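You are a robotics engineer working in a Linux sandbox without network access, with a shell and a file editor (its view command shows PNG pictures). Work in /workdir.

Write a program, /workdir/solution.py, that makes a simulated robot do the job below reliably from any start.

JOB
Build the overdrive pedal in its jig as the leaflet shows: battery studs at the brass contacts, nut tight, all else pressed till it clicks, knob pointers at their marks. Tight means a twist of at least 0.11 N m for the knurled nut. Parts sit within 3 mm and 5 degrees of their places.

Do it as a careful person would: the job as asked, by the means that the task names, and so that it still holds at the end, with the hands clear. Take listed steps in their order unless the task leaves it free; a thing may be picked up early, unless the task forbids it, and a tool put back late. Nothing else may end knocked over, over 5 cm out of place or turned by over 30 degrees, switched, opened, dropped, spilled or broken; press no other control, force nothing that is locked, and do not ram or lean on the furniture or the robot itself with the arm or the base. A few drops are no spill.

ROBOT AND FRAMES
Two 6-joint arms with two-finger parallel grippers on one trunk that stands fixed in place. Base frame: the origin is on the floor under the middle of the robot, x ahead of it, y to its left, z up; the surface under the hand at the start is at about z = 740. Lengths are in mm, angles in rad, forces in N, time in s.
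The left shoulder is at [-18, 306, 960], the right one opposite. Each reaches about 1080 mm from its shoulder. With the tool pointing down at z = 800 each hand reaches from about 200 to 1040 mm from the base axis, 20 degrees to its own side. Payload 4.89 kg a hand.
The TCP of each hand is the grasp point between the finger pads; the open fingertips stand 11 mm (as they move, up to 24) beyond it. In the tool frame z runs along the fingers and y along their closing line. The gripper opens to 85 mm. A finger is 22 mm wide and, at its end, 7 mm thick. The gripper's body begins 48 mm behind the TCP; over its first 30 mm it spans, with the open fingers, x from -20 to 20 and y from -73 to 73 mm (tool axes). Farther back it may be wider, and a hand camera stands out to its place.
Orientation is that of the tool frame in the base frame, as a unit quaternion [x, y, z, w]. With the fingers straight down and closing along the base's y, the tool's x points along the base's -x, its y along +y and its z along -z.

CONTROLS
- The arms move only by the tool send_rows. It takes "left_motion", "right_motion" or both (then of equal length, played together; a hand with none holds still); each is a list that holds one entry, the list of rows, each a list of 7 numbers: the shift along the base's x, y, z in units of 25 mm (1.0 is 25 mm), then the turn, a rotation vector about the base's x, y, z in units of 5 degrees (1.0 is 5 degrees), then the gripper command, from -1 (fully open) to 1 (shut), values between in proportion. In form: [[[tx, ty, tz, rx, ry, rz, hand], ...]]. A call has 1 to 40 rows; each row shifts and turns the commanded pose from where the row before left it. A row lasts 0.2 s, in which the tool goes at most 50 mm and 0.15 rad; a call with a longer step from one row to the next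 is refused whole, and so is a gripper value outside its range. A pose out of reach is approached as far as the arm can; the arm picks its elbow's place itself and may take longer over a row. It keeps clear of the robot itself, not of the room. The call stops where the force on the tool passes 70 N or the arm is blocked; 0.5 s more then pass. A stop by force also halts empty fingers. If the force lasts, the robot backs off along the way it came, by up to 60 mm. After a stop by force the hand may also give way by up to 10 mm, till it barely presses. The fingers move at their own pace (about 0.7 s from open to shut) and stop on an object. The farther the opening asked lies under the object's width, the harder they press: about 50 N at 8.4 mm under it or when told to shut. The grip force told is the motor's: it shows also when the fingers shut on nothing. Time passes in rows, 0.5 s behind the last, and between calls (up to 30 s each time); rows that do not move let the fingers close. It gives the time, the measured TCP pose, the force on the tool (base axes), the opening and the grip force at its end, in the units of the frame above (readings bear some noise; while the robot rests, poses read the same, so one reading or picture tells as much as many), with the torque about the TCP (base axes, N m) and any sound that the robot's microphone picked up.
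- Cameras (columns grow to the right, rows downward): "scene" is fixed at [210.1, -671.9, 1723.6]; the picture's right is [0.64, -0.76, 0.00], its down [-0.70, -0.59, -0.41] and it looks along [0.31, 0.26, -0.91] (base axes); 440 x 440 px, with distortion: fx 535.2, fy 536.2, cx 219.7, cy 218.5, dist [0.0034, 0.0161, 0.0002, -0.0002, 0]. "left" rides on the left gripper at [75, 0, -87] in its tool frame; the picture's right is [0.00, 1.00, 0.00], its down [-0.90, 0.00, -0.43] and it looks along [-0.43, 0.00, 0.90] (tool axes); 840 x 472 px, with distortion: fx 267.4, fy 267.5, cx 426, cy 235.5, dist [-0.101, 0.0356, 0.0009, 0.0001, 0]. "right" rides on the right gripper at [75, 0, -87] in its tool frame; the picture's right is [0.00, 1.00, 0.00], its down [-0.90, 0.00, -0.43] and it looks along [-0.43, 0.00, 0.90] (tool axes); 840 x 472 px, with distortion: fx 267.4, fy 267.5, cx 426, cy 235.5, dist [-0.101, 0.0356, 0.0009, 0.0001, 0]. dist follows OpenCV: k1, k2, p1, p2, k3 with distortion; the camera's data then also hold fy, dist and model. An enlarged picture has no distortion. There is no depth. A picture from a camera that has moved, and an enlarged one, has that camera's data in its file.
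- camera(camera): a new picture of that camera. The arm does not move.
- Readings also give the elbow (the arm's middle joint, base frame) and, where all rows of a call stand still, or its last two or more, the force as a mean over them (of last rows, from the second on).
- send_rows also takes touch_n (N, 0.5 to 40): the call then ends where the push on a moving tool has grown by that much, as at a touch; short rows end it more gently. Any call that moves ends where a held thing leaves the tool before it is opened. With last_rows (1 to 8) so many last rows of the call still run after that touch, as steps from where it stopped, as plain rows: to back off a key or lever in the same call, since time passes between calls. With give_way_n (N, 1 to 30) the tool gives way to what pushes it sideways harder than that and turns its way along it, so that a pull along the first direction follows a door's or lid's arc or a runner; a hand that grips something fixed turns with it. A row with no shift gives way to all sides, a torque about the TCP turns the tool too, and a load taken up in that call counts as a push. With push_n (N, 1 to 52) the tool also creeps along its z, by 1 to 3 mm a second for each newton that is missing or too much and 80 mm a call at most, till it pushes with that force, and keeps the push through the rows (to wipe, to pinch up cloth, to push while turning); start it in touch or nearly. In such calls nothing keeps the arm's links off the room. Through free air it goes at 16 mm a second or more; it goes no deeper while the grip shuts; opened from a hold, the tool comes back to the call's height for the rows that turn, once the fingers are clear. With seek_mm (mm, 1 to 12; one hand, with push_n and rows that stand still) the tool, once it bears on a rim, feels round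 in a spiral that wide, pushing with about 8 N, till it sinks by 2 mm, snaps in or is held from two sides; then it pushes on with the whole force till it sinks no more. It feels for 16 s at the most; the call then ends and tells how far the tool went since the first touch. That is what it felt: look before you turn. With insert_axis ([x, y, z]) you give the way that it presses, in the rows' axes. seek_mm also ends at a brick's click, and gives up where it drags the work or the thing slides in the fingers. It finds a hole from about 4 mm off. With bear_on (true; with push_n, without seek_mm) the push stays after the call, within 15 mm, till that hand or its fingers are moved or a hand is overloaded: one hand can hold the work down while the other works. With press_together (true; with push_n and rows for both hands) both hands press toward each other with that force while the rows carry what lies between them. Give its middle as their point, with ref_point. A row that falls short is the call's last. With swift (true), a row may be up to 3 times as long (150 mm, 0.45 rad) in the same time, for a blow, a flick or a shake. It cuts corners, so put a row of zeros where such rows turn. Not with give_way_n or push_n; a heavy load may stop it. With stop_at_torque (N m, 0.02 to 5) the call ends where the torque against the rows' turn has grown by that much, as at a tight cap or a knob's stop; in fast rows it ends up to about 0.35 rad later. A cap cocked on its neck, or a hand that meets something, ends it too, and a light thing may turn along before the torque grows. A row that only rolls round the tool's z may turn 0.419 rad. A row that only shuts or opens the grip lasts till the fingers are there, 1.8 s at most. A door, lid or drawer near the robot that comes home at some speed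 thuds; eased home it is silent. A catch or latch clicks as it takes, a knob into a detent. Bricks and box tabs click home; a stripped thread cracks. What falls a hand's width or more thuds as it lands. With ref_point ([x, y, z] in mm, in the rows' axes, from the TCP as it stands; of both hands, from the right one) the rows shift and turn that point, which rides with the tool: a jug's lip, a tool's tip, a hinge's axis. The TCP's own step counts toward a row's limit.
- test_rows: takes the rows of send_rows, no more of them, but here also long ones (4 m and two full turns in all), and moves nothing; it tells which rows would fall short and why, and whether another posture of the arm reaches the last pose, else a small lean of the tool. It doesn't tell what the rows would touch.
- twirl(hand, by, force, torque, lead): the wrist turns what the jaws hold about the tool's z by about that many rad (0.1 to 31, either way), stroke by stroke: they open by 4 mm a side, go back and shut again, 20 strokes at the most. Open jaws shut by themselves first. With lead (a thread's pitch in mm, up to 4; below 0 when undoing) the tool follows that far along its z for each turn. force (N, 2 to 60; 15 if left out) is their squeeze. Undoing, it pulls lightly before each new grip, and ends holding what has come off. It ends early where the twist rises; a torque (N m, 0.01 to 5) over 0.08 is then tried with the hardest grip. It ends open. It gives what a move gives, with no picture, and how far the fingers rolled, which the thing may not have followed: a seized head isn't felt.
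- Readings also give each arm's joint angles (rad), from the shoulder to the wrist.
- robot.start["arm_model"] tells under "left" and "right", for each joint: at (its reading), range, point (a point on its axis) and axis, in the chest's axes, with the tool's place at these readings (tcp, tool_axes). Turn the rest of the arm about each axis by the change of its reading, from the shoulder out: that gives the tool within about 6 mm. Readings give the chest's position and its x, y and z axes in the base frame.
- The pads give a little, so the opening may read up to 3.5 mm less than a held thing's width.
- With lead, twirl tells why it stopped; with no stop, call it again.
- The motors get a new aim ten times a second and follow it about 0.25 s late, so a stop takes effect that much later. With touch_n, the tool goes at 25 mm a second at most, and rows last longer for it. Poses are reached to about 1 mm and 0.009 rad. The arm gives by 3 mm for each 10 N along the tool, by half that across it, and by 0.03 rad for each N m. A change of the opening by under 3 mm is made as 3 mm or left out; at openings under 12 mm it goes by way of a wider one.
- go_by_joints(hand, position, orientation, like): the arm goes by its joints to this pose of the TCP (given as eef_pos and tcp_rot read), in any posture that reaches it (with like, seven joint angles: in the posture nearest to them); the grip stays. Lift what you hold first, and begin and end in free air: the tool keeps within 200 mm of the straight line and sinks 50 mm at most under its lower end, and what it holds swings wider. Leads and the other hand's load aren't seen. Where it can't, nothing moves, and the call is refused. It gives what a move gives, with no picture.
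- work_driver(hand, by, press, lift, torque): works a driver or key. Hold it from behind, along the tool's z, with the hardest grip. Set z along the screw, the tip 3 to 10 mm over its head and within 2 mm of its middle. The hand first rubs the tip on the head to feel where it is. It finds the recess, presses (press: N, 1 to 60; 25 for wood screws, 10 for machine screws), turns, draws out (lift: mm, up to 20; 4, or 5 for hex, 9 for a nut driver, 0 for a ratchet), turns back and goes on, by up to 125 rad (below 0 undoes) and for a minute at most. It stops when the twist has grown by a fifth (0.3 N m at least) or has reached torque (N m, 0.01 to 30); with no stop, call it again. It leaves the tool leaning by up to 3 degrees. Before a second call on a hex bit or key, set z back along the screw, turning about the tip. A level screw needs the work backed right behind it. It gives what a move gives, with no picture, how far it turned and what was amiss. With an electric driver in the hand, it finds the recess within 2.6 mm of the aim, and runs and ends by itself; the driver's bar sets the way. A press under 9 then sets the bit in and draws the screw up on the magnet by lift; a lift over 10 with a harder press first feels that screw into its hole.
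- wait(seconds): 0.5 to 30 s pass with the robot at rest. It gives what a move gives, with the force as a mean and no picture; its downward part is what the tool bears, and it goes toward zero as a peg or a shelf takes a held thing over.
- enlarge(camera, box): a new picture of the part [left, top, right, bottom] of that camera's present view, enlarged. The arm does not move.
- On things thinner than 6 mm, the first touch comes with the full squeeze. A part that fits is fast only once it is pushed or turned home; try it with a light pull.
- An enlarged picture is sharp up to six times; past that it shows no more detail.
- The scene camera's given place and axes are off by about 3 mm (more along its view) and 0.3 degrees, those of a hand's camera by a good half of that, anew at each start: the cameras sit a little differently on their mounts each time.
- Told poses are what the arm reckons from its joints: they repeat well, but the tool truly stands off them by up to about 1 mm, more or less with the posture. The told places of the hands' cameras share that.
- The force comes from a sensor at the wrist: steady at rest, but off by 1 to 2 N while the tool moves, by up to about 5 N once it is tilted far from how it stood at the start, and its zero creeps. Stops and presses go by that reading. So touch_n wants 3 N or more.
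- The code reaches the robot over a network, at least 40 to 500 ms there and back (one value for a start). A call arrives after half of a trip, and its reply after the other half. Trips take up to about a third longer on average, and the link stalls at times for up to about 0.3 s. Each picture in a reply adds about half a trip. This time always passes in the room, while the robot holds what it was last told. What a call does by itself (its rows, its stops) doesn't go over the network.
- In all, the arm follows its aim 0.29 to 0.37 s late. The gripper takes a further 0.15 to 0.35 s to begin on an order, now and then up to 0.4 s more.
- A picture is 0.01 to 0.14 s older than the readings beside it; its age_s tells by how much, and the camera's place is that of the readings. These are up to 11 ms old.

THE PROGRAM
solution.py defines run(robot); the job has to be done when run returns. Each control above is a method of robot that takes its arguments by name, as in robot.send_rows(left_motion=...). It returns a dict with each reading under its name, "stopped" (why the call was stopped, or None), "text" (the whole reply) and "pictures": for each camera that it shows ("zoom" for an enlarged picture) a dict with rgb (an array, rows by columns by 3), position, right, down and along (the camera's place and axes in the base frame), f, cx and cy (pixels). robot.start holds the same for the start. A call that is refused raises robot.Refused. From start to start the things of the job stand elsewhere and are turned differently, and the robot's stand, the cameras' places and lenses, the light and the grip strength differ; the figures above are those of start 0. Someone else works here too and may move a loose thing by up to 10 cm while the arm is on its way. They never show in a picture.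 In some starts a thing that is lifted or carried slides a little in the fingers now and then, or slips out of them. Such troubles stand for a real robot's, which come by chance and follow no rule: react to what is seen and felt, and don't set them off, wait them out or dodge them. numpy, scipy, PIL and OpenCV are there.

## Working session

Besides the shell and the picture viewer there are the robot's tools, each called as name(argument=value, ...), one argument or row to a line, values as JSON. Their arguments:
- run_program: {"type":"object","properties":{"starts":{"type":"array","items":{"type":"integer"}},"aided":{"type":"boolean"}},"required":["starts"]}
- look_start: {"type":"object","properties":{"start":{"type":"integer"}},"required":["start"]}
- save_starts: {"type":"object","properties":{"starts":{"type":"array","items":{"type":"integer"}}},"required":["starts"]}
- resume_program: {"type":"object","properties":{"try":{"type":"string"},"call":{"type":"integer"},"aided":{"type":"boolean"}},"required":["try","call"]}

Start 0 reads:
t: 0.0
left_eef_pos: [554.9, -80.3, 993.4]
left_tcp_rot: [0.0, 1.0, 0.0, 0.0]
left_wrist_force: [0.0, 0.0, 0.0]
left_moment: [0.0, 0.0, 0.0]
left_grip_width: 85.1
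left_finger_force: 0.0
left_joint angles: [0.6, 0.518, 0.0, 1.295, 1.812, 1.571, 0.6]
left_elbow: [230.1, 295.8, 1328.9]
right_eef_pos: [310.1, -782.2, 1000.0]
right_tcp_rot: [0.0, 1.0, 0.001, 0.0]
right_wrist_force: [0.0, 0.0, 0.0]
right_moment: [0.0, 0.0, 0.0]
right_grip_width: 85.1
right_finger_force: 0.1
right_joint angles: [-1.276, -0.11, 0.0, 2.047, 1.936, 1.571, -1.276]
right_elbow: [52.9, -373.0, 1382.1]
chest position: [-0.1, 0.1, 960.0]
chest axes: [[1.0, 0.0004, 0.0], [-0.0004, 1.0, 0.0], [0.0, 0.0, 1.0]]
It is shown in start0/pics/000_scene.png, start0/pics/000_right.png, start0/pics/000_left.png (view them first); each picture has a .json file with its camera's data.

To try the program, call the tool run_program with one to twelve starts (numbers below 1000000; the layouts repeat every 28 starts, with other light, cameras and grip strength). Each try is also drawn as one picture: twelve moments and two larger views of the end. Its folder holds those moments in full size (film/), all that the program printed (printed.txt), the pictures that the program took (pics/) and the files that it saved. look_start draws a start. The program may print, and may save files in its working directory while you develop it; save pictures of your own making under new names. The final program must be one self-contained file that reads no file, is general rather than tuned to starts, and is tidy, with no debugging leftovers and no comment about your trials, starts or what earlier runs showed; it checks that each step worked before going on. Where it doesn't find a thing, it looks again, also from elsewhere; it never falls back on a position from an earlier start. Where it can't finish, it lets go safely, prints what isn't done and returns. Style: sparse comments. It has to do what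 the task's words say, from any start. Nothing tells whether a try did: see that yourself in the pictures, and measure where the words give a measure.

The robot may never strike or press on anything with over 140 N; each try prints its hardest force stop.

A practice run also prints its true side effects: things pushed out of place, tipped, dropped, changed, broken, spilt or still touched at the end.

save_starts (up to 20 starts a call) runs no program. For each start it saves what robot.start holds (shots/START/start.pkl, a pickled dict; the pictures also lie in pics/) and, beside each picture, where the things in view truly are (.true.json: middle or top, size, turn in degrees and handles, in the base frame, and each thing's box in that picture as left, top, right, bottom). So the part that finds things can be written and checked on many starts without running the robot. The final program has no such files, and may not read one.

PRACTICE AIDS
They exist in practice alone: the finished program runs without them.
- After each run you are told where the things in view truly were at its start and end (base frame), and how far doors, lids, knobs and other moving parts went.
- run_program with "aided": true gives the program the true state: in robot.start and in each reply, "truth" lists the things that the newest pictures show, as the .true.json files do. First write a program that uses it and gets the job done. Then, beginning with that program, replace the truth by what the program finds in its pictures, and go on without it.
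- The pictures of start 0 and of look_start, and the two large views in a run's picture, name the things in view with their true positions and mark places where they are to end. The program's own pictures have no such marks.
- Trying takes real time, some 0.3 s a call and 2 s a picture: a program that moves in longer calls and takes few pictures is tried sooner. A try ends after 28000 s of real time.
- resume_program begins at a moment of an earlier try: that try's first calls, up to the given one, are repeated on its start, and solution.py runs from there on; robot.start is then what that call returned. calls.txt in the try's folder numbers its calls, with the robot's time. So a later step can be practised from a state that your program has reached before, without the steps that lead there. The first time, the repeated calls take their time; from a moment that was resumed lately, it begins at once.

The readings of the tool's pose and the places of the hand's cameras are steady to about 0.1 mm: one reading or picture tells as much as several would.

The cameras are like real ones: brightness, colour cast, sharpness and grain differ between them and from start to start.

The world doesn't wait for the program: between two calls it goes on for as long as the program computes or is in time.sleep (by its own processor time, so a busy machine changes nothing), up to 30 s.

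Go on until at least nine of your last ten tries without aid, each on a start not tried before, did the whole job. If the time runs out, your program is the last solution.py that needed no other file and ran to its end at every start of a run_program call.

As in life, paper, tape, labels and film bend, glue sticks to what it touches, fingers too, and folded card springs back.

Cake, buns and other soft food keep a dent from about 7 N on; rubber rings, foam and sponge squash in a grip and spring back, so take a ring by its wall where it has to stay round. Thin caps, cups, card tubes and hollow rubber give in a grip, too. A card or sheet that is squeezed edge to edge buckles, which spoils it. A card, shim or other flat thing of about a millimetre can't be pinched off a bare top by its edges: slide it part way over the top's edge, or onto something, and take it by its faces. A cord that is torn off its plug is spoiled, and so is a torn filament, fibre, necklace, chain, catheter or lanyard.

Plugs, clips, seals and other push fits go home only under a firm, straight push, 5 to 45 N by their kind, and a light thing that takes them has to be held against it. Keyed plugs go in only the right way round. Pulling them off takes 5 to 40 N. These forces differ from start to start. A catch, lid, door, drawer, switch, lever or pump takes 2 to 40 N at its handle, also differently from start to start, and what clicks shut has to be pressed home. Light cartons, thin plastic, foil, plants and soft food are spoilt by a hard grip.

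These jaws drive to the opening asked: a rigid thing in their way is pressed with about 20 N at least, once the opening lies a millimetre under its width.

```bash
cd /workdir; ls -laR . | head -50; cat start0/pics/*.json; nproc; free -g; python3 -c "import cv2, scipy, numpy; print(cv2.__version__, scipy.__version__, numpy.__version__)"; pip list 2>/dev/null
```

```text
.:
total 16
drwxr-xr-x  4 agent agent 4096 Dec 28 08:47 .
drwxr-xr-x 22 root  root  4096 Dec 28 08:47 ..
drwxr-xr-x  2 agent agent 4096 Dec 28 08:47 pics
drwxr-xr-x  3 agent agent 4096 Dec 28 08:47 start0

./pics:
total 8
drwxr-xr-x 2 agent agent 4096 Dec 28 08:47 .
drwxr-xr-x 4 agent agent 4096 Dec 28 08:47 ..

./start0:
total 12
drwxr-xr-x 3 agent agent 4096 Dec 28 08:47 .
drwxr-xr-x 4 agent agent 4096 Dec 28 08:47 ..
drwxr-xr-x 2 agent agent 4096 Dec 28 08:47 pics

./start0/pics:
total 1424
drwxr-xr-x 2 agent agent   4096 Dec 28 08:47 .
drwxr-xr-x 3 agent agent   4096 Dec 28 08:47 ..
-rw-r--r-- 1 agent agent    271 Jan  1  1970 000_left.json
-rw-r--r-- 1 agent agent 553167 Jan  1  1970 000_left.png
-rw-r--r-- 1 agent agent    270 Jan  1  1970 000_right.json
-rw-r--r-- 1 agent agent 546620 Jan  1  1970 000_right.png
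-rw-r--r-- 1 agent agent    274 Jan  1  1970 000_scene.json
-rw-r--r-- 1 agent agent 331694 Jan  1  1970 000_scene.png
{"position": [479.0, -80.8, 1079.9], "right": [-0.001, 1.0, -0.0014], "down": [0.9028, 0.0015, 0.4301], "along": [0.4301, -0.0009, -0.9028], "f": 267.4, "cx": 426.0, "cy": 235.5, "fy": 267.5, "dist": [-0.101, 0.0356, 0.0009, 0.0001, 0], "model": "radial", "age_s": 0.039}{"position": [235.1, -782.0, 1087.8], "right": [-0.0004, 1.0, -0.0001], "down": [0.903, 0.0004, 0.4296], "along": [0.4296, 0.0001, -0.903], "f": 267.4, "cx": 426.0, "cy": 235.5, "fy": 267.5, "dist": [-0.101, 0.0356, 0.0009, 0.0001, 0], "model": "radial", "age_s": 0.026}{"position": [210.1, -671.9, 1723.6], "right": [0.6448, -0.7644, 0.0], "down": [-0.6975, -0.5884, -0.409], "along": [0.3126, 0.2637, -0.9125], "f": 535.2, "cx": 219.7, "cy": 218.5, "fy": 536.2, "dist": [0.0034, 0.0161, 0.0002, -0.0002, 0], "model": "radial", "age_s": 0.045}2
               total        used        free      shared  buff/cache   available
Mem:               3           0           3           0           0           3
Swap:              0           0           0
4.12.0 1.16.1 2.3.5
```

View /workdir/start0/pics/000_scene.png

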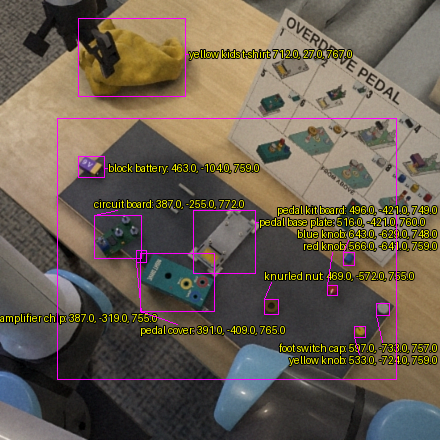

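View /workdir/start0/pics/000_right.png

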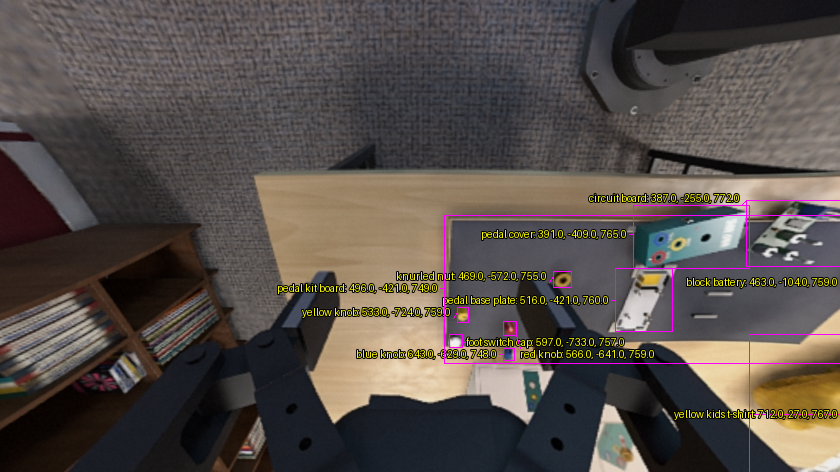

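View /workdir/start0/pics/000_left.png

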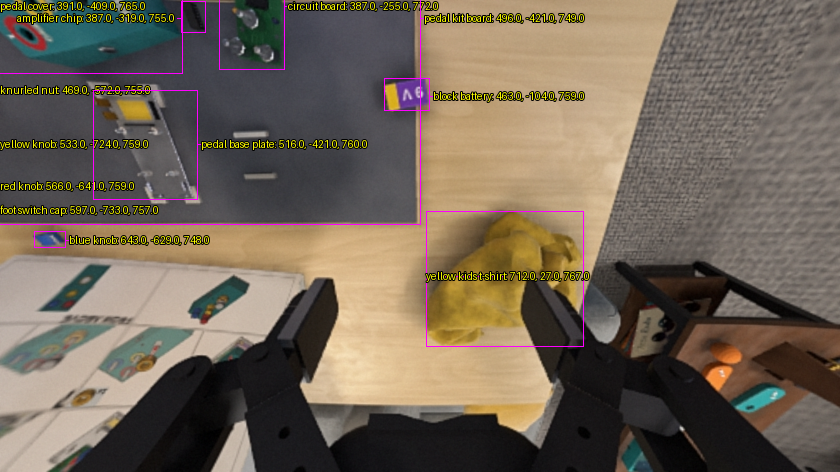

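save_starts(
  starts=[0,1,2,3,4,5,6,7,8,9,10,11,12,13],
)

```text
shots/0: start.pkl, pics/000_scene.true.json, pics/000_right.true.json, pics/000_left.true.json
shots/1: start.pkl, pics/000_scene.true.json, pics/000_right.true.json, pics/000_left.true.json
shots/2: start.pkl, pics/000_scene.true.json, pics/000_right.true.json, pics/000_left.true.json
shots/3: start.pkl, pics/000_scene.true.json, pics/000_right.true.json, pics/000_left.true.json
shots/4: start.pkl, pics/000_scene.true.json, pics/000_right.true.json, pics/000_left.true.json
shots/5: start.pkl, pics/000_scene.true.json, pics/000_right.true.json, pics/000_left.true.json
shots/6: start.pkl, pics/000_scene.true.json, pics/000_right.true.json, pics/000_left.true.json
shots/7: start.pkl, pics/000_scene.true.json, pics/000_right.true.json, pics/000_left.true.json
shots/8: start.pkl, pics/000_scene.true.json, pics/000_right.true.json, pics/000_left.true.json
shots/9: start.pkl, pics/000_scene.true.json, pics/000_right.true.json, pics/000_left.true.json
shots/10: start.pkl, pics/000_scene.true.json, pics/000_right.true.json, pics/000_left.true.json
shots/11: start.pkl, pics/000_scene.true.json, pics/000_right.true.json, pics/000_left.true.json
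shots/12: start.pkl, pics/000_scene.true.json, pics/000_right.true.json, pics/000_left.true.json
shots/13: start.pkl, pics/000_scene.true.json, pics/000_right.true.json, pics/000_left.true.json
```

```bash
cd /workdir; ls -R shots/0; cat shots/0/pics/000_scene.true.json; python3 -c "
import pickle
d=pickle.load(open('shots/0/start.pkl','rb'))
for k,v in d.items():
    if k=='pictures':
        for c,p in v.items(): print(c,{a:(b.shape if a=='rgb' else b) for a,b in p.items()})
    else: print(k,repr(v))
"
```

```text
shots/0:
pics
start.pkl

shots/0/pics:
000_left.json
000_left.png
000_left.true.json
000_right.json
000_right.png
000_right.true.json
000_scene.json
000_scene.png
000_scene.true.json
{"time_s": 0.0, "things": [{"name": "block battery", "centre": [463.0, -104.0, 759.0], "size": [46.0, 26.0, 17.0], "yaw": -81.0, "tilt": 0, "foot_top_z": [751.0, 768.0], "box": [78, 156, 104, 177]}, {"name": "circuit board", "centre": [387.0, -255.0, 772.0], "size": [46.0, 81.0, 43.0], "yaw": -102.0, "tilt": 0, "foot_top_z": [751.0, 794.0], "box": [94, 215, 141, 258]}, {"name": "amplifier chip", "centre": [387.0, -319.0, 755.0], "size": [20.0, 9.0, 9.0], "yaw": -177.0, "tilt": 0, "foot_top_z": [751.0, 760.0], "box": [136, 250, 146, 262]}, {"name": "pedal cover", "centre": [391.0, -409.0, 765.0], "size": [56.0, 126.0, 28.0], "yaw": -165.0, "tilt": 0, "foot_top_z": [751.0, 779.0], "box": [140, 253, 214, 311]}, {"name": "knurled nut", "centre": [469.0, -572.0, 755.0], "size": [25.0, 25.0, 9.0], "yaw": -180.0, "tilt": 0, "foot_top_z": [751.0, 760.0], "box": [264, 299, 278, 314]}, {"name": "foot switch cap", "centre": [597.0, -733.0, 757.0], "size": [21.0, 21.0, 12.0], "yaw": 104.0, "tilt": 0, "foot_top_z": [751.0, 763.0], "box": [376, 303, 389, 315]}, {"name": "red knob", "centre":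 [566.0, -641.0, 759.0], "size": [16.0, 16.0, 16.0], "yaw": 105.0, "tilt": 0, "foot_top_z": [751.0, 767.0], "box": [327, 285, 337, 295]}, {"name": "yellow knob", "centre": [533.0, -724.0, 759.0], "size": [16.0, 16.0, 16.0], "yaw": -20.0, "tilt": 0, "foot_top_z": [751.0, 767.0], "box": [354, 326, 365, 337]}, {"name": "blue knob", "centre": [643.0, -629.0, 748.0], "size": [16.0, 16.0, 16.0], "yaw": 94.0, "tilt": 90, "foot_top_z": [738.0, 758.0], "box": [343, 252, 354, 265]}, {"name": "yellow kids t-shirt", "centre": [712.0, 27.0, 767.0], "corners": [[603.0, 30.0, 743.0], [780.0, -80.0, 784.0], [846.0, 6.0, 746.0], [678.0, 153.0, 745.0]], "top_z": 827.0, "own_corners": [[643.0, 43.0, 741.0], [778.0, 137.0, 747.0], [788.0, 1.0, 742.0], [710.0, 14.0, 741.0]], "lies_open": 0.2, "neck": [774.0, -1.0, 746.0], "box": [78, 18, 185, 96]}, {"name": "pedal base plate", "centre": [516.0, -421.0, 760.0], "size": [56.0, 126.0, 18.0], "yaw": -90.0, "tilt": 0, "foot_top_z": [751.0, 769.0], "box": [193, 210, 255, 273]}, {"name": "pedal kit board", "centre": [496.0, -421.0, 749.0], "size": [660.0, 250.0, 18.0], "yaw": -90.0, "tilt": 0, "foot_top_z": [740.0, 758.0], "box": [57, 118, 396, 379]}]}stopped None
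text 't: 0.0\nleft_eef_pos: [554.9, -80.3, 993.4]\nleft_tcp_rot: [0.0, 1.0, 0.0, 0.0]\nleft_wrist_force: [0.0, 0.0, 0.0]\nleft_moment: [0.0, 0.0, 0.0]\nleft_grip_width: 85.1\nleft_finger_force: 0.0\nleft_joint angles: [0.6, 0.518, 0.0, 1.295, 1.812, 1.571, 0.6]\nleft_elbow: [230.1, 295.8, 1328.9]\nright_eef_pos: [310.1, -782.2, 1000.0]\nright_tcp_rot: [0.0, 1.0, 0.001, 0.0]\nright_wrist_force: [0.0, 0.0, 0.0]\nright_moment: [0.0, 0.0, 0.0]\nright_grip_width: 85.1\nright_finger_force: 0.1\nright_joint angles: [-1.276, -0.11, 0.0, 2.047, 1.936, 1.571, -1.276]\nright_elbow: [52.9, -373.0, 1382.1]\nchest position: [-0.1, 0.1, 960.0]\nchest axes: [[1.0, 0.0004, 0.0], [-0.0004, 1.0, 0.0], [0.0, 0.0, 1.0]]'
t 0.0
left_eef_pos [554.9, -80.3, 993.4]
left_tcp_rot [0.0, 1.0, 0.0, 0.0]
left_wrist_force [0.0, 0.0, 0.0]
left_moment [0.0, 0.0, 0.0]
left_grip_width 85.1
left_finger_force 0.0
left_joint angles [0.6, 0.518, 0.0, 1.295, 1.812, 1.571, 0.6]
left_elbow [230.1, 295.8, 1328.9]
right_eef_pos [310.1, -782.2, 1000.0]
right_tcp_rot [0.0, 1.0, 0.001, 0.0]
right_wrist_force [0.0, 0.0, 0.0]
right_moment [0.0, 0.0, 0.0]
right_grip_width 85.1
right_finger_force 0.1
right_joint angles [-1.276, -0.11, 0.0, 2.047, 1.936, 1.571, -1.276]
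right_elbow [52.9, -373.0, 1382.1]
chest position [-0.1, 0.1, 960.0]
chest axes [[1.0, 0.0004, 0.0], [-0.0004, 1.0, 0.0], [0.0, 0.0, 1.0]]
scene {'position': array([ 210.1, -671.9, 1723.6]), 'right': array([ 0.6448, -0.7644,  0.    ]), 'down': array([-0.6975, -0.5884, -0.409 ]), 'along': array([ 0.3126,  0.2637, -0.9125]), 'f': 535.2, 'cx': 219.7, 'cy': 218.5, 'fy': 536.2, 'dist': array([ 0.0034,  0.0161,  0.0002, -0.0002,  0.    ]), 'model': 'radial', 'age_s': 0.045, 'rgb': (440, 440, 3)}
right {'position': array([ 235.1, -782. , 1087.8]), 'right': array([-4.e-04,  1.e+00, -1.e-04]), 'down': array([9.030e-01, 4.000e-04, 4.296e-01]), 'along': array([ 4.296e-01,  1.000e-04, -9.030e-01]), 'f': 267.4, 'cx': 426.0, 'cy': 235.5, 'fy': 267.5, 'dist': array([-1.01e-01,  3.56e-02,  9.00e-04,  1.00e-04,  0.00e+00]), 'model': 'radial', 'age_s': 0.026, 'rgb': (472, 840, 3)}
left {'position': array([ 479. ,  -80.8, 1079.9]), 'right': array([-0.001 ,  1.    , -0.0014]), 'down': array([0.9028, 0.0015, 0.4301]), 'along': array([ 4.301e-01, -9.000e-04, -9.028e-01]), 'f': 267.4, 'cx': 426.0, 'cy': 235.5, 'fy': 267.5, 'dist': array([-1.01e-01,  3.56e-02,  9.00e-04,  1.00e-04,  0.00e+00]), 'model': 'radial', 'age_s': 0.039, 'rgb': (472, 840, 3)}
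arm_model {'left': {'at': [0.5997, 0.51766, 0.0, 1.29451, 1.81235, 1.57097, 0.60022], 'range': [[-2.96706, 2.96706], [-1.65806, 1.95477], [0.0, 0.0], [0.03491, 2.86234], [-1.15192, 4.76475], [-2.96706, 2.96706], [-3.05433, 3.05433]], 'point': [[60.0, 420.0, 0.0], [-17.9, 306.1, 0.0], [-17.9, 306.1, 0.0], [229.7, 295.5, 369.3], [543.9, 80.7, 275.7], [472.2, -24.1, 275.7], [554.8, -80.6, 175.7]], 'axis': [[0.0, 0.0, -1.0], [0.5644, 0.8255, 0.0], [0.0, 0.0, 0.0], [0.5644, 0.8255, 0.0], [-0.5644, -0.8255, 0.0], [0.8255, -0.5644, 0.0002], [-0.0003, 0.0, 1.0]], 'slides': [False, False, False, False, False, False, False], 'tcp': [554.8, -80.6, 33.6], 'tool_axes': [[-1.0, -0.0005, -0.0003], [-0.0005, 1.0, 0.0], [0.0003, 0.0, -1.0]]}, 'right': {'at': [-1.27653, -0.10996, 0.0, 2.04692, 1.93592, 1.57062, -1.27636], 'range': [[-2.96706, 2.96706], [-1.65806, 1.95477], [0.0, 0.0], [0.03491, 2.86234], [-1.15192, 4.76475], [-2.96706, 2.96706], [-3.05433, 3.05433]], 'point': [[60.0, -420.0, 0.0], [192.1, -380.0, 0.0], [192.1, -380.0, 0.0], [53.2, -373.3, 422.4], [159.4, -723.6, 282.1], [280.9, -686.8, 282.1], [309.9, -782.3, 182.0]], 'axis': [[0.0, 0.0, 1.0], [0.957, 0.2901, 0.0], [0.0, 0.0, 0.0], [0.957, 0.2901, 0.0], [-0.957, -0.2901, 0.0], [-0.2901, 0.957, 0.0011], [-0.0002, 0.0011, -1.0]], 'slides': [False, False, False, False, False, False, False], 'tcp': [309.9, -782.2, 39.9], 'tool_axes': [[-1.0, 0.0001, 0.0002], [0.0001, 1.0, 0.0011], [-0.0002, 0.0011, -1.0]]}}
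```

save_starts(
  starts=[14,15,16,17,18,19,20,21,22,23,24,25,26,27],
)

```text
shots/14: start.pkl, pics/000_scene.true.json, pics/000_right.true.json, pics/000_left.true.json
shots/15: start.pkl, pics/000_scene.true.json, pics/000_right.true.json, pics/000_left.true.json
shots/16: start.pkl, pics/000_scene.true.json, pics/000_right.true.json, pics/000_left.true.json
shots/17: start.pkl, pics/000_scene.true.json, pics/000_right.true.json, pics/000_left.true.json
shots/18: start.pkl, pics/000_scene.true.json, pics/000_right.true.json, pics/000_left.true.json
shots/19: start.pkl, pics/000_scene.true.json, pics/000_right.true.json, pics/000_left.true.json
shots/20: start.pkl, pics/000_scene.true.json, pics/000_right.true.json, pics/000_left.true.json
shots/21: start.pkl, pics/000_scene.true.json, pics/000_right.true.json, pics/000_left.true.json
shots/22: start.pkl, pics/000_scene.true.json, pics/000_right.true.json, pics/000_left.true.json
shots/23: start.pkl, pics/000_scene.true.json, pics/000_right.true.json, pics/000_left.true.json
shots/24: start.pkl, pics/000_scene.true.json, pics/000_right.true.json, pics/000_left.true.json
shots/25: start.pkl, pics/000_scene.true.json, pics/000_right.true.json, pics/000_left.true.json
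shots/26: start.pkl, pics/000_scene.true.json, pics/000_right.true.json, pics/000_left.true.json
shots/27: start.pkl, pics/000_scene.true.json, pics/000_right.true.json, pics/000_left.true.json
```

```bash
cd /workdir; mkdir -p tmp; cat > tmp/m.py <<'E'
import pickle, json, numpy as np, cv2
ims=[]
for s in range(28):
    d=pickle.load(open(f'shots/{s}/start.pkl','rb'))
    im=d['scene']['rgb'][...,::-1].copy()
    cv2.putText(im,str(s),(5,25),0,0.9,(0,0,255),2)
    ims.append(im)
    print('==',s,d['left_eef_pos'],d['left_tcp_rot'],d['right_eef_pos'],d['right_tcp_rot'],d['scene']['position'],d['chest position'])
    T={}
    for c in ['scene','left','right']:
        for t in json.load(open(f'shots/{s}/pics/000_{c}.true.json'))['things']: T[t['name']]=t
    for n,t in T.items(): print('   ',n,t.get('centre'),t.get('size'),t.get('yaw'),t.get('tilt'),t.get('foot_top_z'))
for k in range(0,28,12):
    sub=ims[k:k+12]
    while len(sub)%4: sub.append(np.zeros_like(ims[0]))
    cv2.imwrite(f'tmp/sc{k}.png',np.vstack([np.hstack(sub[i:i+4]) for i in range(0,len(sub),4)]))
E
python3 tmp/m.py > tmp/all.txt; head -120 tmp/all.txt
```

```text
Traceback (most recent call last):
  File "/workdir/tmp/m.py", line 5, in <module>
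    im=d['scene']['rgb'][...,::-1].copy()
       ~^^^^^^^^^
KeyError: 'scene'
```

View /workdir/tmp/sc0.png

```text
The path /workdir/tmp/sc0.png does not exist. Please provide a valid path.
```

```bash
cd /workdir; sed -i "s/d\['scene'\]/d['pictures']['scene']/g" tmp/m.py; python3 tmp/m.py > tmp/all.txt; head -120 tmp/all.txt
```

```text
== 0 [554.9, -80.3, 993.4] [0.0, 1.0, 0.0, 0.0] [310.1, -782.2, 1000.0] [0.0, 1.0, 0.001, 0.0] [ 210.1 -671.9 1723.6] [-0.1, 0.1, 960.0]
    block battery [463.0, -104.0, 759.0] [46.0, 26.0, 17.0] -81.0 0 [751.0, 768.0]
    circuit board [387.0, -255.0, 772.0] [46.0, 81.0, 43.0] -102.0 0 [751.0, 794.0]
    amplifier chip [387.0, -319.0, 755.0] [20.0, 9.0, 9.0] -177.0 0 [751.0, 760.0]
    pedal cover [391.0, -409.0, 765.0] [56.0, 126.0, 28.0] -165.0 0 [751.0, 779.0]
    knurled nut [469.0, -572.0, 755.0] [25.0, 25.0, 9.0] -180.0 0 [751.0, 760.0]
    foot switch cap [597.0, -733.0, 757.0] [21.0, 21.0, 12.0] 104.0 0 [751.0, 763.0]
    red knob [566.0, -641.0, 759.0] [16.0, 16.0, 16.0] 105.0 0 [751.0, 767.0]
    yellow knob [533.0, -724.0, 759.0] [16.0, 16.0, 16.0] -20.0 0 [751.0, 767.0]
    blue knob [643.0, -629.0, 748.0] [16.0, 16.0, 16.0] 94.0 90 [738.0, 758.0]
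    yellow kids t-shirt [712.0, 27.0, 767.0] None None None None
    pedal base plate [516.0, -421.0, 760.0] [56.0, 126.0, 18.0] -90.0 0 [751.0, 769.0]
    pedal kit board [496.0, -421.0, 749.0] [660.0, 250.0, 18.0] -90.0 0 [740.0, 758.0]
== 1 [469.7, -65.4, 1095.7] [-0.001, 1.0, 0.0, 0.0] [425.1, -452.5, 989.2] [-0.001, 1.0, 0.0, 0.0] [  238.7 -1347.   1724. ] [0.1, -0.0, 960.0]
    block battery [407.0, -189.0, 759.0] [46.0, 26.0, 17.0] 147.0 0 [751.0, 768.0]
    circuit board [343.0, -176.0, 772.0] [46.0, 81.0, 43.0] -178.0 0 [751.0, 794.0]
    amplifier chip [539.0, -538.0, 755.0] [20.0, 9.0, 9.0] 167.0 0 [751.0, 760.0]
    pedal cover [347.0, -365.0, 765.0] [56.0, 126.0, 28.0] 12.0 0 [751.0, 779.0]
    knurled nut [340.0, -676.0, 755.0] [25.0, 25.0, 9.0] -156.0 0 [751.0, 760.0]
    foot switch cap [337.0, -797.0, 757.0] [21.0, 21.0, 12.0] -113.0 0 [751.0, 763.0]
    red knob [438.0, -649.0, 759.0] [16.0, 16.0, 16.0] 89.0 0 [751.0, 767.0]
    yellow knob [475.0, -723.0, 759.0] [16.0, 16.0, 16.0] 177.0 0 [751.0, 767.0]
    blue knob [552.0, -688.0, 759.0] [16.0, 16.0, 16.0] -91.0 0 [751.0, 767.0]
    pedal base plate [466.0, -471.0, 760.0] [56.0, 126.0, 18.0] -90.0 0 [751.0, 769.0]
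    pedal kit board [446.0, -471.0, 749.0] [660.0, 250.0, 18.0] -90.0 0 [740.0, 758.0]
    pedal leaflet [754.0, -471.0, 873.0] [420.0, 193.0, 265.0] -80.0 0 [740.0, 1005.0]
    yellow kids t-shirt [662.0, -23.0, 767.0] None None None None
== 2 [465.2, -91.7, 1052.1] [-0.002, 1.0, -0.001, 0.0] [532.3, -554.1, 1022.9] [-0.001, 1.0, 0.0, 0.001] [  337.6 -1616.   1172.6] [-0.0, 0.1, 960.0]
    block battery [467.0, -225.0, 759.0] [46.0, 26.0, 17.0] 95.0 0 [751.0, 768.0]
    circuit board [543.0, -288.0, 779.0] [46.0, 81.0, 43.0] 143.0 9 [751.0, 807.0]
    amplifier chip [548.0, -372.0, 755.0] [20.0, 9.0, 9.0] -163.0 0 [751.0, 760.0]
    pedal cover [411.0, -467.0, 763.0] [56.0, 126.0, 28.0] -164.0 12 [740.0, 785.0]
    knurled nut [429.0, -646.0, 755.0] [25.0, 25.0, 9.0] -170.0 0 [751.0, 760.0]
    foot switch cap [634.0, -723.0, 757.0] [21.0, 21.0, 12.0] -39.0 0 [751.0, 763.0]
    red knob [503.0, -522.0, 759.0] [16.0, 16.0, 16.0] -65.0 0 [751.0, 767.0]
    yellow knob [556.0, -691.0, 759.0] [16.0, 16.0, 16.0] -130.0 0 [751.0, 767.0]
    blue knob [578.0, -544.0, 759.0] [16.0, 16.0, 16.0] -161.0 0 [751.0, 767.0]
    pedal base plate [566.0, -421.0, 760.0] [56.0, 126.0, 18.0] -90.0 0 [751.0, 769.0]
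    pedal kit board [546.0, -421.0, 749.0] [660.0, 250.0, 18.0] -90.0 0 [740.0, 758.0]
    pedal leaflet [849.0, -377.0, 873.0] [420.0, 193.0, 265.0] -72.0 0 [740.0, 1005.0]
    yellow kids t-shirt [762.0, 27.0, 767.0] None None None None
== 3 [558.6, -51.6, 1064.3] [0.0, 1.0, 0.0, 0.0] [537.8, -558.1, 1021.6] [0.0, 1.0, 0.0, 0.001] [ 145.3 -970.1 1508.3] [-0.1, 0.2, 959.9]
    block battery [509.0, -133.0, 759.0] [46.0, 26.0, 17.0] 28.0 0 [751.0, 768.0]
    circuit board [362.0, -219.0, 770.0] [46.0, 81.0, 43.0] -97.0 13 [740.0, 801.0]
    amplifier chip [574.0, -512.0, 755.0] [20.0, 9.0, 9.0] 23.0 0 [751.0, 760.0]
    pedal cover [384.0, -445.0, 765.0] [56.0, 126.0, 28.0] -17.0 0 [751.0, 779.0]
    knurled nut [392.0, -565.0, 755.0] [25.0, 25.0, 9.0] -70.0 0 [751.0, 760.0]
    foot switch cap [476.0, -765.0, 746.0] [21.0, 21.0, 12.0] -87.0 0 [740.0, 752.0]
    red knob [468.0, -606.0, 759.0] [16.0, 16.0, 16.0] 123.0 0 [751.0, 767.0]
    yellow knob [469.0, -703.0, 759.0] [16.0, 16.0, 16.0] 35.0 0 [751.0, 767.0]
    blue knob [524.0, -558.0, 759.0] [16.0, 16.0, 16.0] -140.0 0 [751.0, 767.0]
    pedal base plate [516.0, -421.0, 760.0] [56.0, 126.0, 18.0] -90.0 0 [751.0, 769.0]
    pedal kit board [496.0, -421.0, 749.0] [660.0, 250.0, 18.0] -90.0 0 [740.0, 758.0]
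    pedal leaflet [791.0, -548.0, 873.0] [420.0, 193.0, 265.0] -103.0 0 [740.0, 1005.0]
    yellow kids t-shirt [712.0, 27.0, 767.0] None None None None
== 4 [617.7, 142.5, 1011.8] [0.0, 1.0, 0.0, 0.001] [676.5, -348.2, 1016.0] [0.0, 1.0, 0.0, 0.0] [1019.1 -611.8 1506.1] [0.0, -0.1, 959.9]
    block battery [508.0, 136.0, 759.0] [46.0, 26.0, 17.0] -70.0 0 [751.0, 768.0]
    circuit board [697.0, 101.0, 778.0] [46.0, 81.0, 43.0] -7.0 7 [751.0, 806.0]
    amplifier chip [683.0, -213.0, 744.0] [20.0, 9.0, 9.0] -52.0 90 [740.0, 749.0]
    pedal cover [864.0, -120.0, 765.0] [56.0, 126.0, 28.0] -49.0 0 [751.0, 779.0]
    knurled nut [761.0, -184.0, 755.0] [25.0, 25.0, 9.0] -136.0 0 [751.0, 760.0]
    foot switch cap [998.0, -234.0, 757.0] [21.0, 21.0, 12.0] -104.0 0 [751.0, 763.0]
    red knob [909.0, -219.0, 759.0] [16.0, 16.0, 16.0] -88.0 0 [751.0, 767.0]
    yellow knob [956.0, -222.0, 759.0] [16.0, 16.0, 16.0] 163.0 0 [751.0, 767.0]
    blue knob [1000.0, -70.0, 748.0] [16.0, 16.0, 16.0] 141.0 180 [740.0, 756.0]
    pedal base plate [769.0, -39.0, 760.0] [56.0, 126.0, 18.0] -45.0 0 [751.0, 769.0]
    pedal kit board [754.0, -53.0, 749.0] [660.0, 250.0, 18.0] -45.0 0 [740.0, 758.0]
    yellow kids t-shirt [591.0, 417.0, 767.0] None None None None
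    pedal leaflet [947.0, 169.0, 873.0] [420.0, 193.0, 265.0] -39.0 0 [740.0, 1005.0]
== 5 [560.5, -3.8, 1070.6] [0.0, 1.0, 0.0, 0.0] [377.4, -507.0, 1082.2] [-0.001, 1.0, -0.001, 0.001] [  176.1 -1384.7  1658.3] [0.2, -0.0, 960.0]
    block battery [453.0, -137.0, 757.0] [46.0, 26.0, 17.0] -107.0 21 [740.0, 775.0]
    circuit board [381.0, -226.0, 772.0] [46.0, 81.0, 43.0] 28.0 0 [751.0, 794.0]
    amplifier chip [452.0, -662.0, 755.0] [20.0, 9.0, 9.0] 45.0 0 [751.0, 760.0]
    pedal cover [597.0, -616.0, 765.0] [56.0, 126.0, 28.0] 146.0 0 [751.0, 779.0]
    knurled nut [368.0, -662.0, 752.0] [25.0, 25.0, 9.0] 24.0 44 [738.0, 766.0]
    foot switch cap [445.0, -771.0, 757.0] [21.0, 21.0, 12.0] 8.0 0 [751.0, 763.0]
    red knob [486.0, -624.0, 759.0] [16.0, 16.0, 16.0] 83.0 0 [751.0, 767.0]
    yellow knob [494.0, -723.0, 759.0] [16.0, 16.0, 16.0] 47.0 0 [751.0, 767.0]
    blue knob [512.0, -584.0, 759.0] [16.0, 16.0, 16.0] -132.0 0 [751.0, 767.0]
    yellow kids t-shirt [712.0, -23.0, 767.0] None None None None
    pedal base plate [516.0, -471.0, 760.0] [56.0, 126.0, 18.0] -90.0 0 [751.0, 769.0]
    pedal kit board [496.0, -471.0, 749.0] [660.0, 250.0, 18.0] -90.0 0 [740.0, 758.0]
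== 6 [470.8, -56.9, 1005.8] [0.0, 1.0, 0.0, 0.0] [343.3, -511.1, 1009.9] [0.0, 1.0, -0.001, 0.0] [ 306.4 -280.9 1764.4] [0.1, 0.1, 960.1]
    block battery [573.0, -249.0, 759.0] [46.0, 26.0, 17.0] 28.0 0 [751.0, 768.0]
    circuit board [468.0, -273.0, 772.0] [46.0, 81.0, 43.0] -12.0 0 [751.0, 794.0]
    amplifier chip [365.0, -330.0, 744.0] [20.0, 9.0, 9.0] -86.0 0 [740.0, 749.0]
    pedal cover [526.0, -546.0, 765.0] [56.0, 126.0, 28.0] -94.0 0 [751.0, 779.0]
    knurled nut [415.0, -562.0, 755.0] [25.0, 25.0, 9.0] 140.0 0 [751.0, 760.0]
    foot switch cap [519.0, -760.0, 750.0] [21.0, 21.0, 12.0] -165.0 30 [739.0, 762.0]
    red knob [506.0, -631.0, 759.0] [16.0, 16.0, 16.0] -62.0 0 [751.0, 767.0]
    yellow knob [575.0, -690.0, 759.0] [16.0, 16.0, 16.0] -12.0 0 [751.0, 767.0]
    blue knob [592.0, -604.0, 759.0] [16.0, 16.0, 16.0] -21.0 0 [751.0, 767.0]
    pedal kit board [496.0, -421.0, 749.0] [660.0, 250.0, 18.0] -90.0 0 [740.0, 758.0]
    pedal base plate [516.0, -421.0, 760.0] [56.0, 126.0, 18.0] -90.0 0 [751.0, 769.0]
    yellow kids t-shirt [712.0, 27.0, 767.0] None None None None
== 7 [466.3, -84.5, 1071.7] [0.0, 1.0, 0.001, 0.0] [391.5, -455.1, 1072.4] [0.0, 1.0, 0.0, 0.0] [ 257.6 -965.2 1608.9] [0.0, 0.0, 959.9]
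    block battery [444.0, -220.0, 759.0] [46.0, 26.0, 17.0] 81.0 0 [751.0, 768.0]
    circuit board [348.0, -330.0, 772.0] [46.0, 81.0, 43.0] 1.0 0 [751.0, 794.0]
    amplifier chip [517.0, -401.0, 755.0] [20.0, 9.0, 9.0] -166.0 0 [751.0, 760.0]
    pedal cover [493.0, -637.0, 765.0] [56.0, 126.0, 28.0] -67.0 0 [751.0, 779.0]
    knurled nut [358.0, -694.0, 755.0] [25.0, 25.0, 9.0] -84.0 0 [751.0, 760.0]
    foot switch cap [544.0, -773.0, 757.0] [21.0, 21.0, 12.0] -83.0 0 [751.0, 763.0]
    red knob [484.0, -738.0, 759.0] [16.0, 16.0, 16.0] 178.0 0 [751.0, 767.0]
    yellow knob [460.0, -810.0, 759.0] [16.0, 16.0, 16.0] 61.0 0 [751.0, 767.0]
    blue knob [552.0, -731.0, 759.0] [16.0, 16.0, 16.0] -125.0 0 [751.0, 767.0]
    pedal base plate [466.0, -521.0, 760.0] [56.0, 126.0, 18.0] -90.0 0 [751.0, 769.0]
    pedal kit board [446.0, -521.0, 749.0] [660.0, 250.0, 18.0] -90.0 0 [740.0, 758.0]
    yellow kids t-shirt [662.0, -73.0, 767.0] None None None None
    pedal leaflet [753.0, -534.0, 873.0] [420.0, 193.0, 265.0] -82.0 0 [740.0, 1005.0]
== 8 [559.8, -27.7, 1038.1] [-0.001, 1.0, 0.001, -0.001] [450.7, -464.5, 1072.4] [-0.002, 1.0, 0.001, 0.001] [   65.  -1481.2  1570.1] [0.1, 0.1, 960.0]
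    block battery [534.0, -264.0, 759.0] [46.0, 26.0, 17.0] 81.0 0 [751.0, 768.0]
    circuit board [475.0, -393.0, 777.0] [46.0, 81.0, 43.0] -154.0 7 [751.0, 803.0]
    amplifier chip [455.0, -570.0, 755.0] [20.0, 9.0, 9.0] 155.0 0 [751.0, 760.0]
    pedal cover [535.0, -646.0, 765.0] [56.0, 126.0, 28.0] -98.0 0 [751.0, 779.0]
    knurled nut [415.0, -675.0, 755.0] [25.0, 25.0, 9.0] -33.0 0 [751.0, 760.0]
    foot switch cap [463.0, -879.0, 746.0] [21.0, 21.0, 12.0] -128.0 180 [740.0, 752.0]
    red knob [547.0, -717.0, 759.0] [16.0, 16.0, 16.0] 94.0 0 [751.0, 767.0]
    yellow knob [519.0, -834.0, 759.0] [16.0, 16.0, 16.0] -53.0 0 [751.0, 767.0]
    blue knob [599.0, -758.0, 759.0] [16.0, 16.0, 16.0] -112.0 0 [751.0, 767.0]
    yellow kids t-shirt [712.0, -73.0, 767.0] None None None None
```

View /workdir/tmp/sc0.png

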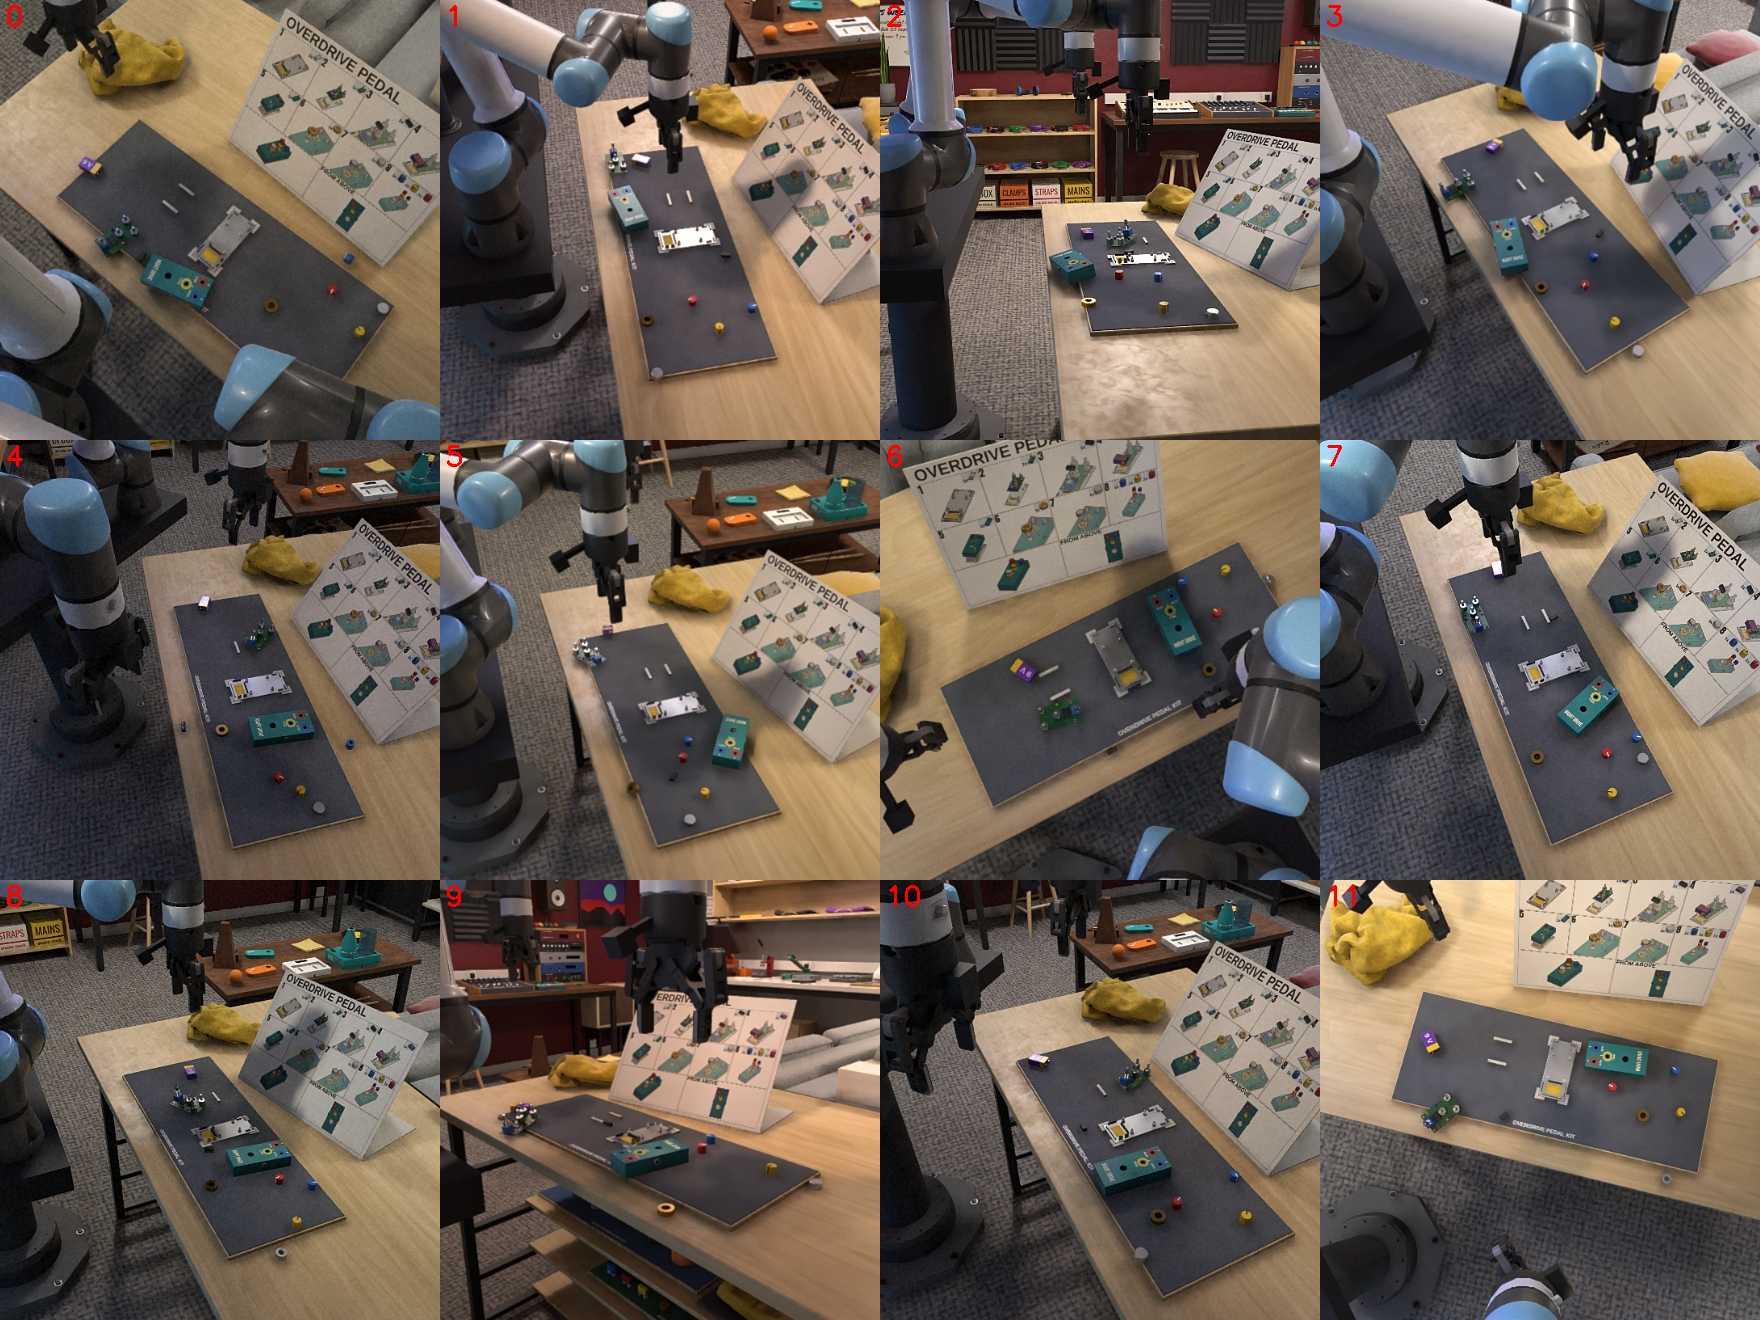

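```bash
cd /workdir; cat > tmp/m2.py <<'E'
import pickle, json, numpy as np
for s in range(28):
    d=pickle.load(open(f'shots/{s}/start.pkl','rb'))
    T={}
    for c in ['scene','left','right']:
        for t in json.load(open(f'shots/{s}/pics/000_{c}.true.json'))['things']: T[t['name']]=t
    b=T['pedal base plate']
    lf=T.get('pedal leaflet')
    a=np.radians(b['yaw']+90); R=np.array([[np.cos(a),np.sin(a)],[-np.sin(a),np.cos(a)]])
    def rel(t): return np.round(R@(np.array(t['centre'][:2])-b['centre'][:2])).astype(int).tolist()
    print('==',s,'plate',b['centre'],b['yaw'],'L',d['left_eef_pos'],'R',d['right_eef_pos'], 'leaf', (rel(lf),lf['yaw']-b['yaw']) if lf else None)
    o=[]
    for n in ['block battery','circuit board','amplifier chip','pedal cover','knurled nut','foot switch cap','red knob','yellow knob','blue knob']:
        t=T.get(n)
        if t is None: o.append(n.split()[0]+' MISSING'); continue
        if t['tilt']>0 or t['foot_top_z'][0]!=751: o.append(f"{n}{rel(t)} z{t['foot_top_z']} tilt{t['tilt']}")
    print('    ', '; '.join(o), [n for n in T if n not in ['block battery','circuit board','amplifier chip','pedal cover','knurled nut','foot switch cap','red knob','yellow knob','blue knob','pedal base plate','pedal kit board','pedal leaflet','yellow kids t-shirt']])
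E
python3 tmp/m2.py
```

```text
== 0 plate [516.0, -421.0, 760.0] -90.0 L [554.9, -80.3, 993.4] R [310.1, -782.2, 1000.0] leaf None
     blue knob[127, -208] z[738.0, 758.0] tilt90 []
== 1 plate [466.0, -471.0, 760.0] -90.0 L [469.7, -65.4, 1095.7] R [425.1, -452.5, 989.2] leaf ([288, 0], 10.0)
      []
== 2 plate [566.0, -421.0, 760.0] -90.0 L [465.2, -91.7, 1052.1] R [532.3, -554.1, 1022.9] leaf ([283, 44], 18.0)
     circuit board[-23, 133] z[751.0, 807.0] tilt9; pedal cover[-155, -46] z[740.0, 785.0] tilt12 []
== 3 plate [516.0, -421.0, 760.0] -90.0 L [558.6, -51.6, 1064.3] R [537.8, -558.1, 1021.6] leaf ([275, -127], -13.0)
     circuit board[-154, 202] z[740.0, 801.0] tilt13; foot switch cap[-40, -344] z[740.0, 752.0] tilt0 []
== 4 plate [769.0, -39.0, 760.0] -45.0 L [617.7, 142.5, 1011.8] R [676.5, -348.2, 1016.0] leaf ([273, 21], 6.0)
     circuit board[48, 150] z[751.0, 806.0] tilt7; amplifier chip[-184, -62] z[740.0, 749.0] tilt90; blue knob[141, -185] z[740.0, 756.0] tilt180 []
== 5 plate [516.0, -471.0, 760.0] -90.0 L [560.5, -3.8, 1070.6] R [377.4, -507.0, 1082.2] leaf None
     block battery[-63, 334] z[740.0, 775.0] tilt21; knurled nut[-148, -191] z[738.0, 766.0] tilt44 []
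== 6 plate [516.0, -421.0, 760.0] -90.0 L [470.8, -56.9, 1005.8] R [343.3, -511.1, 1009.9] leaf None
     amplifier chip[-151, 91] z[740.0, 749.0] tilt0; foot switch cap[3, -339] z[739.0, 762.0] tilt30 []
== 7 plate [466.0, -521.0, 760.0] -90.0 L [466.3, -84.5, 1071.7] R [391.5, -455.1, 1072.4] leaf ([287, -13], 8.0)
      []
== 8 plate [516.0, -521.0, 760.0] -90.0 L [559.8, -27.7, 1038.1] R [450.7, -464.5, 1072.4] leaf ([275, 27], 14.0)
     circuit board[-41, 128] z[751.0, 803.0] tilt7; foot switch cap[-53, -358] z[740.0, 752.0] tilt180 []
== 9 plate [516.0, -521.0, 760.0] -90.0 L [560.3, -15.1, 1036.2] R [316.2, -788.0, 1019.1] leaf None
     circuit board[-147, 234] z[740.0, 804.0] tilt14; knurled nut[-170, -229] z[740.0, 749.0] tilt180; foot switch cap[62, -343] z[740.0, 752.0] tilt0 []
== 10 plate [769.0, -39.0, 760.0] -45.0 L [587.0, 106.3, 1052.4] R [610.7, -358.1, 1085.1] leaf ([247, -4], 0.0)
     circuit board[71, 139] z[750.0, 802.0] tilt6 []
== 11 plate [769.0, 103.0, 760.0] -45.0 L [680.7, 382.8, 1043.4] R [530.8, -179.4, 1083.2] leaf ([284, -57], 7.0)
     circuit board[-151, 216] z[740.0, 803.0] tilt13; foot switch cap[-169, -268] z[740.0, 752.0] tilt180 []
== 12 plate [466.0, -21.0, 760.0] -90.0 L [570.0, 183.4, 1050.0] R [607.7, -437.2, 1037.4] leaf ([270, -3], -4.0)
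     amplifier chip[-158, 33] z[740.0, 749.0] tilt90; pedal cover[114, -85] z[740.0, 784.0] tilt17; knurled nut[-157, -154] z[737.0, 767.0] tilt90; foot switch cap[119, -274] z[740.0, 752.0] tilt0 []
== 13 plate [769.0, -39.0, 760.0] -45.0 L [546.0, 127.3, 1051.9] R [602.9, -303.0, 1034.4] leaf None
     circuit board[8, 130] z[758.0, 801.0] tilt0 []
== 14 plate [466.0, -521.0, 760.0] -90.0 L [600.2, -72.2, 993.0] R [412.8, -497.1, 1008.7] leaf ([285, -90], -1.0)
     circuit board[9, 130] z[758.0, 801.0] tilt0; yellow knob[-37, -340] z[738.0, 758.0] tilt90 []Traceback (most recent call last):
  File "/workdir/tmp/m2.py", line 7, in <module>
    b=T['pedal base plate']
      ~^^^^^^^^^^^^^^^^^^^^
KeyError: 'pedal base plate'
```

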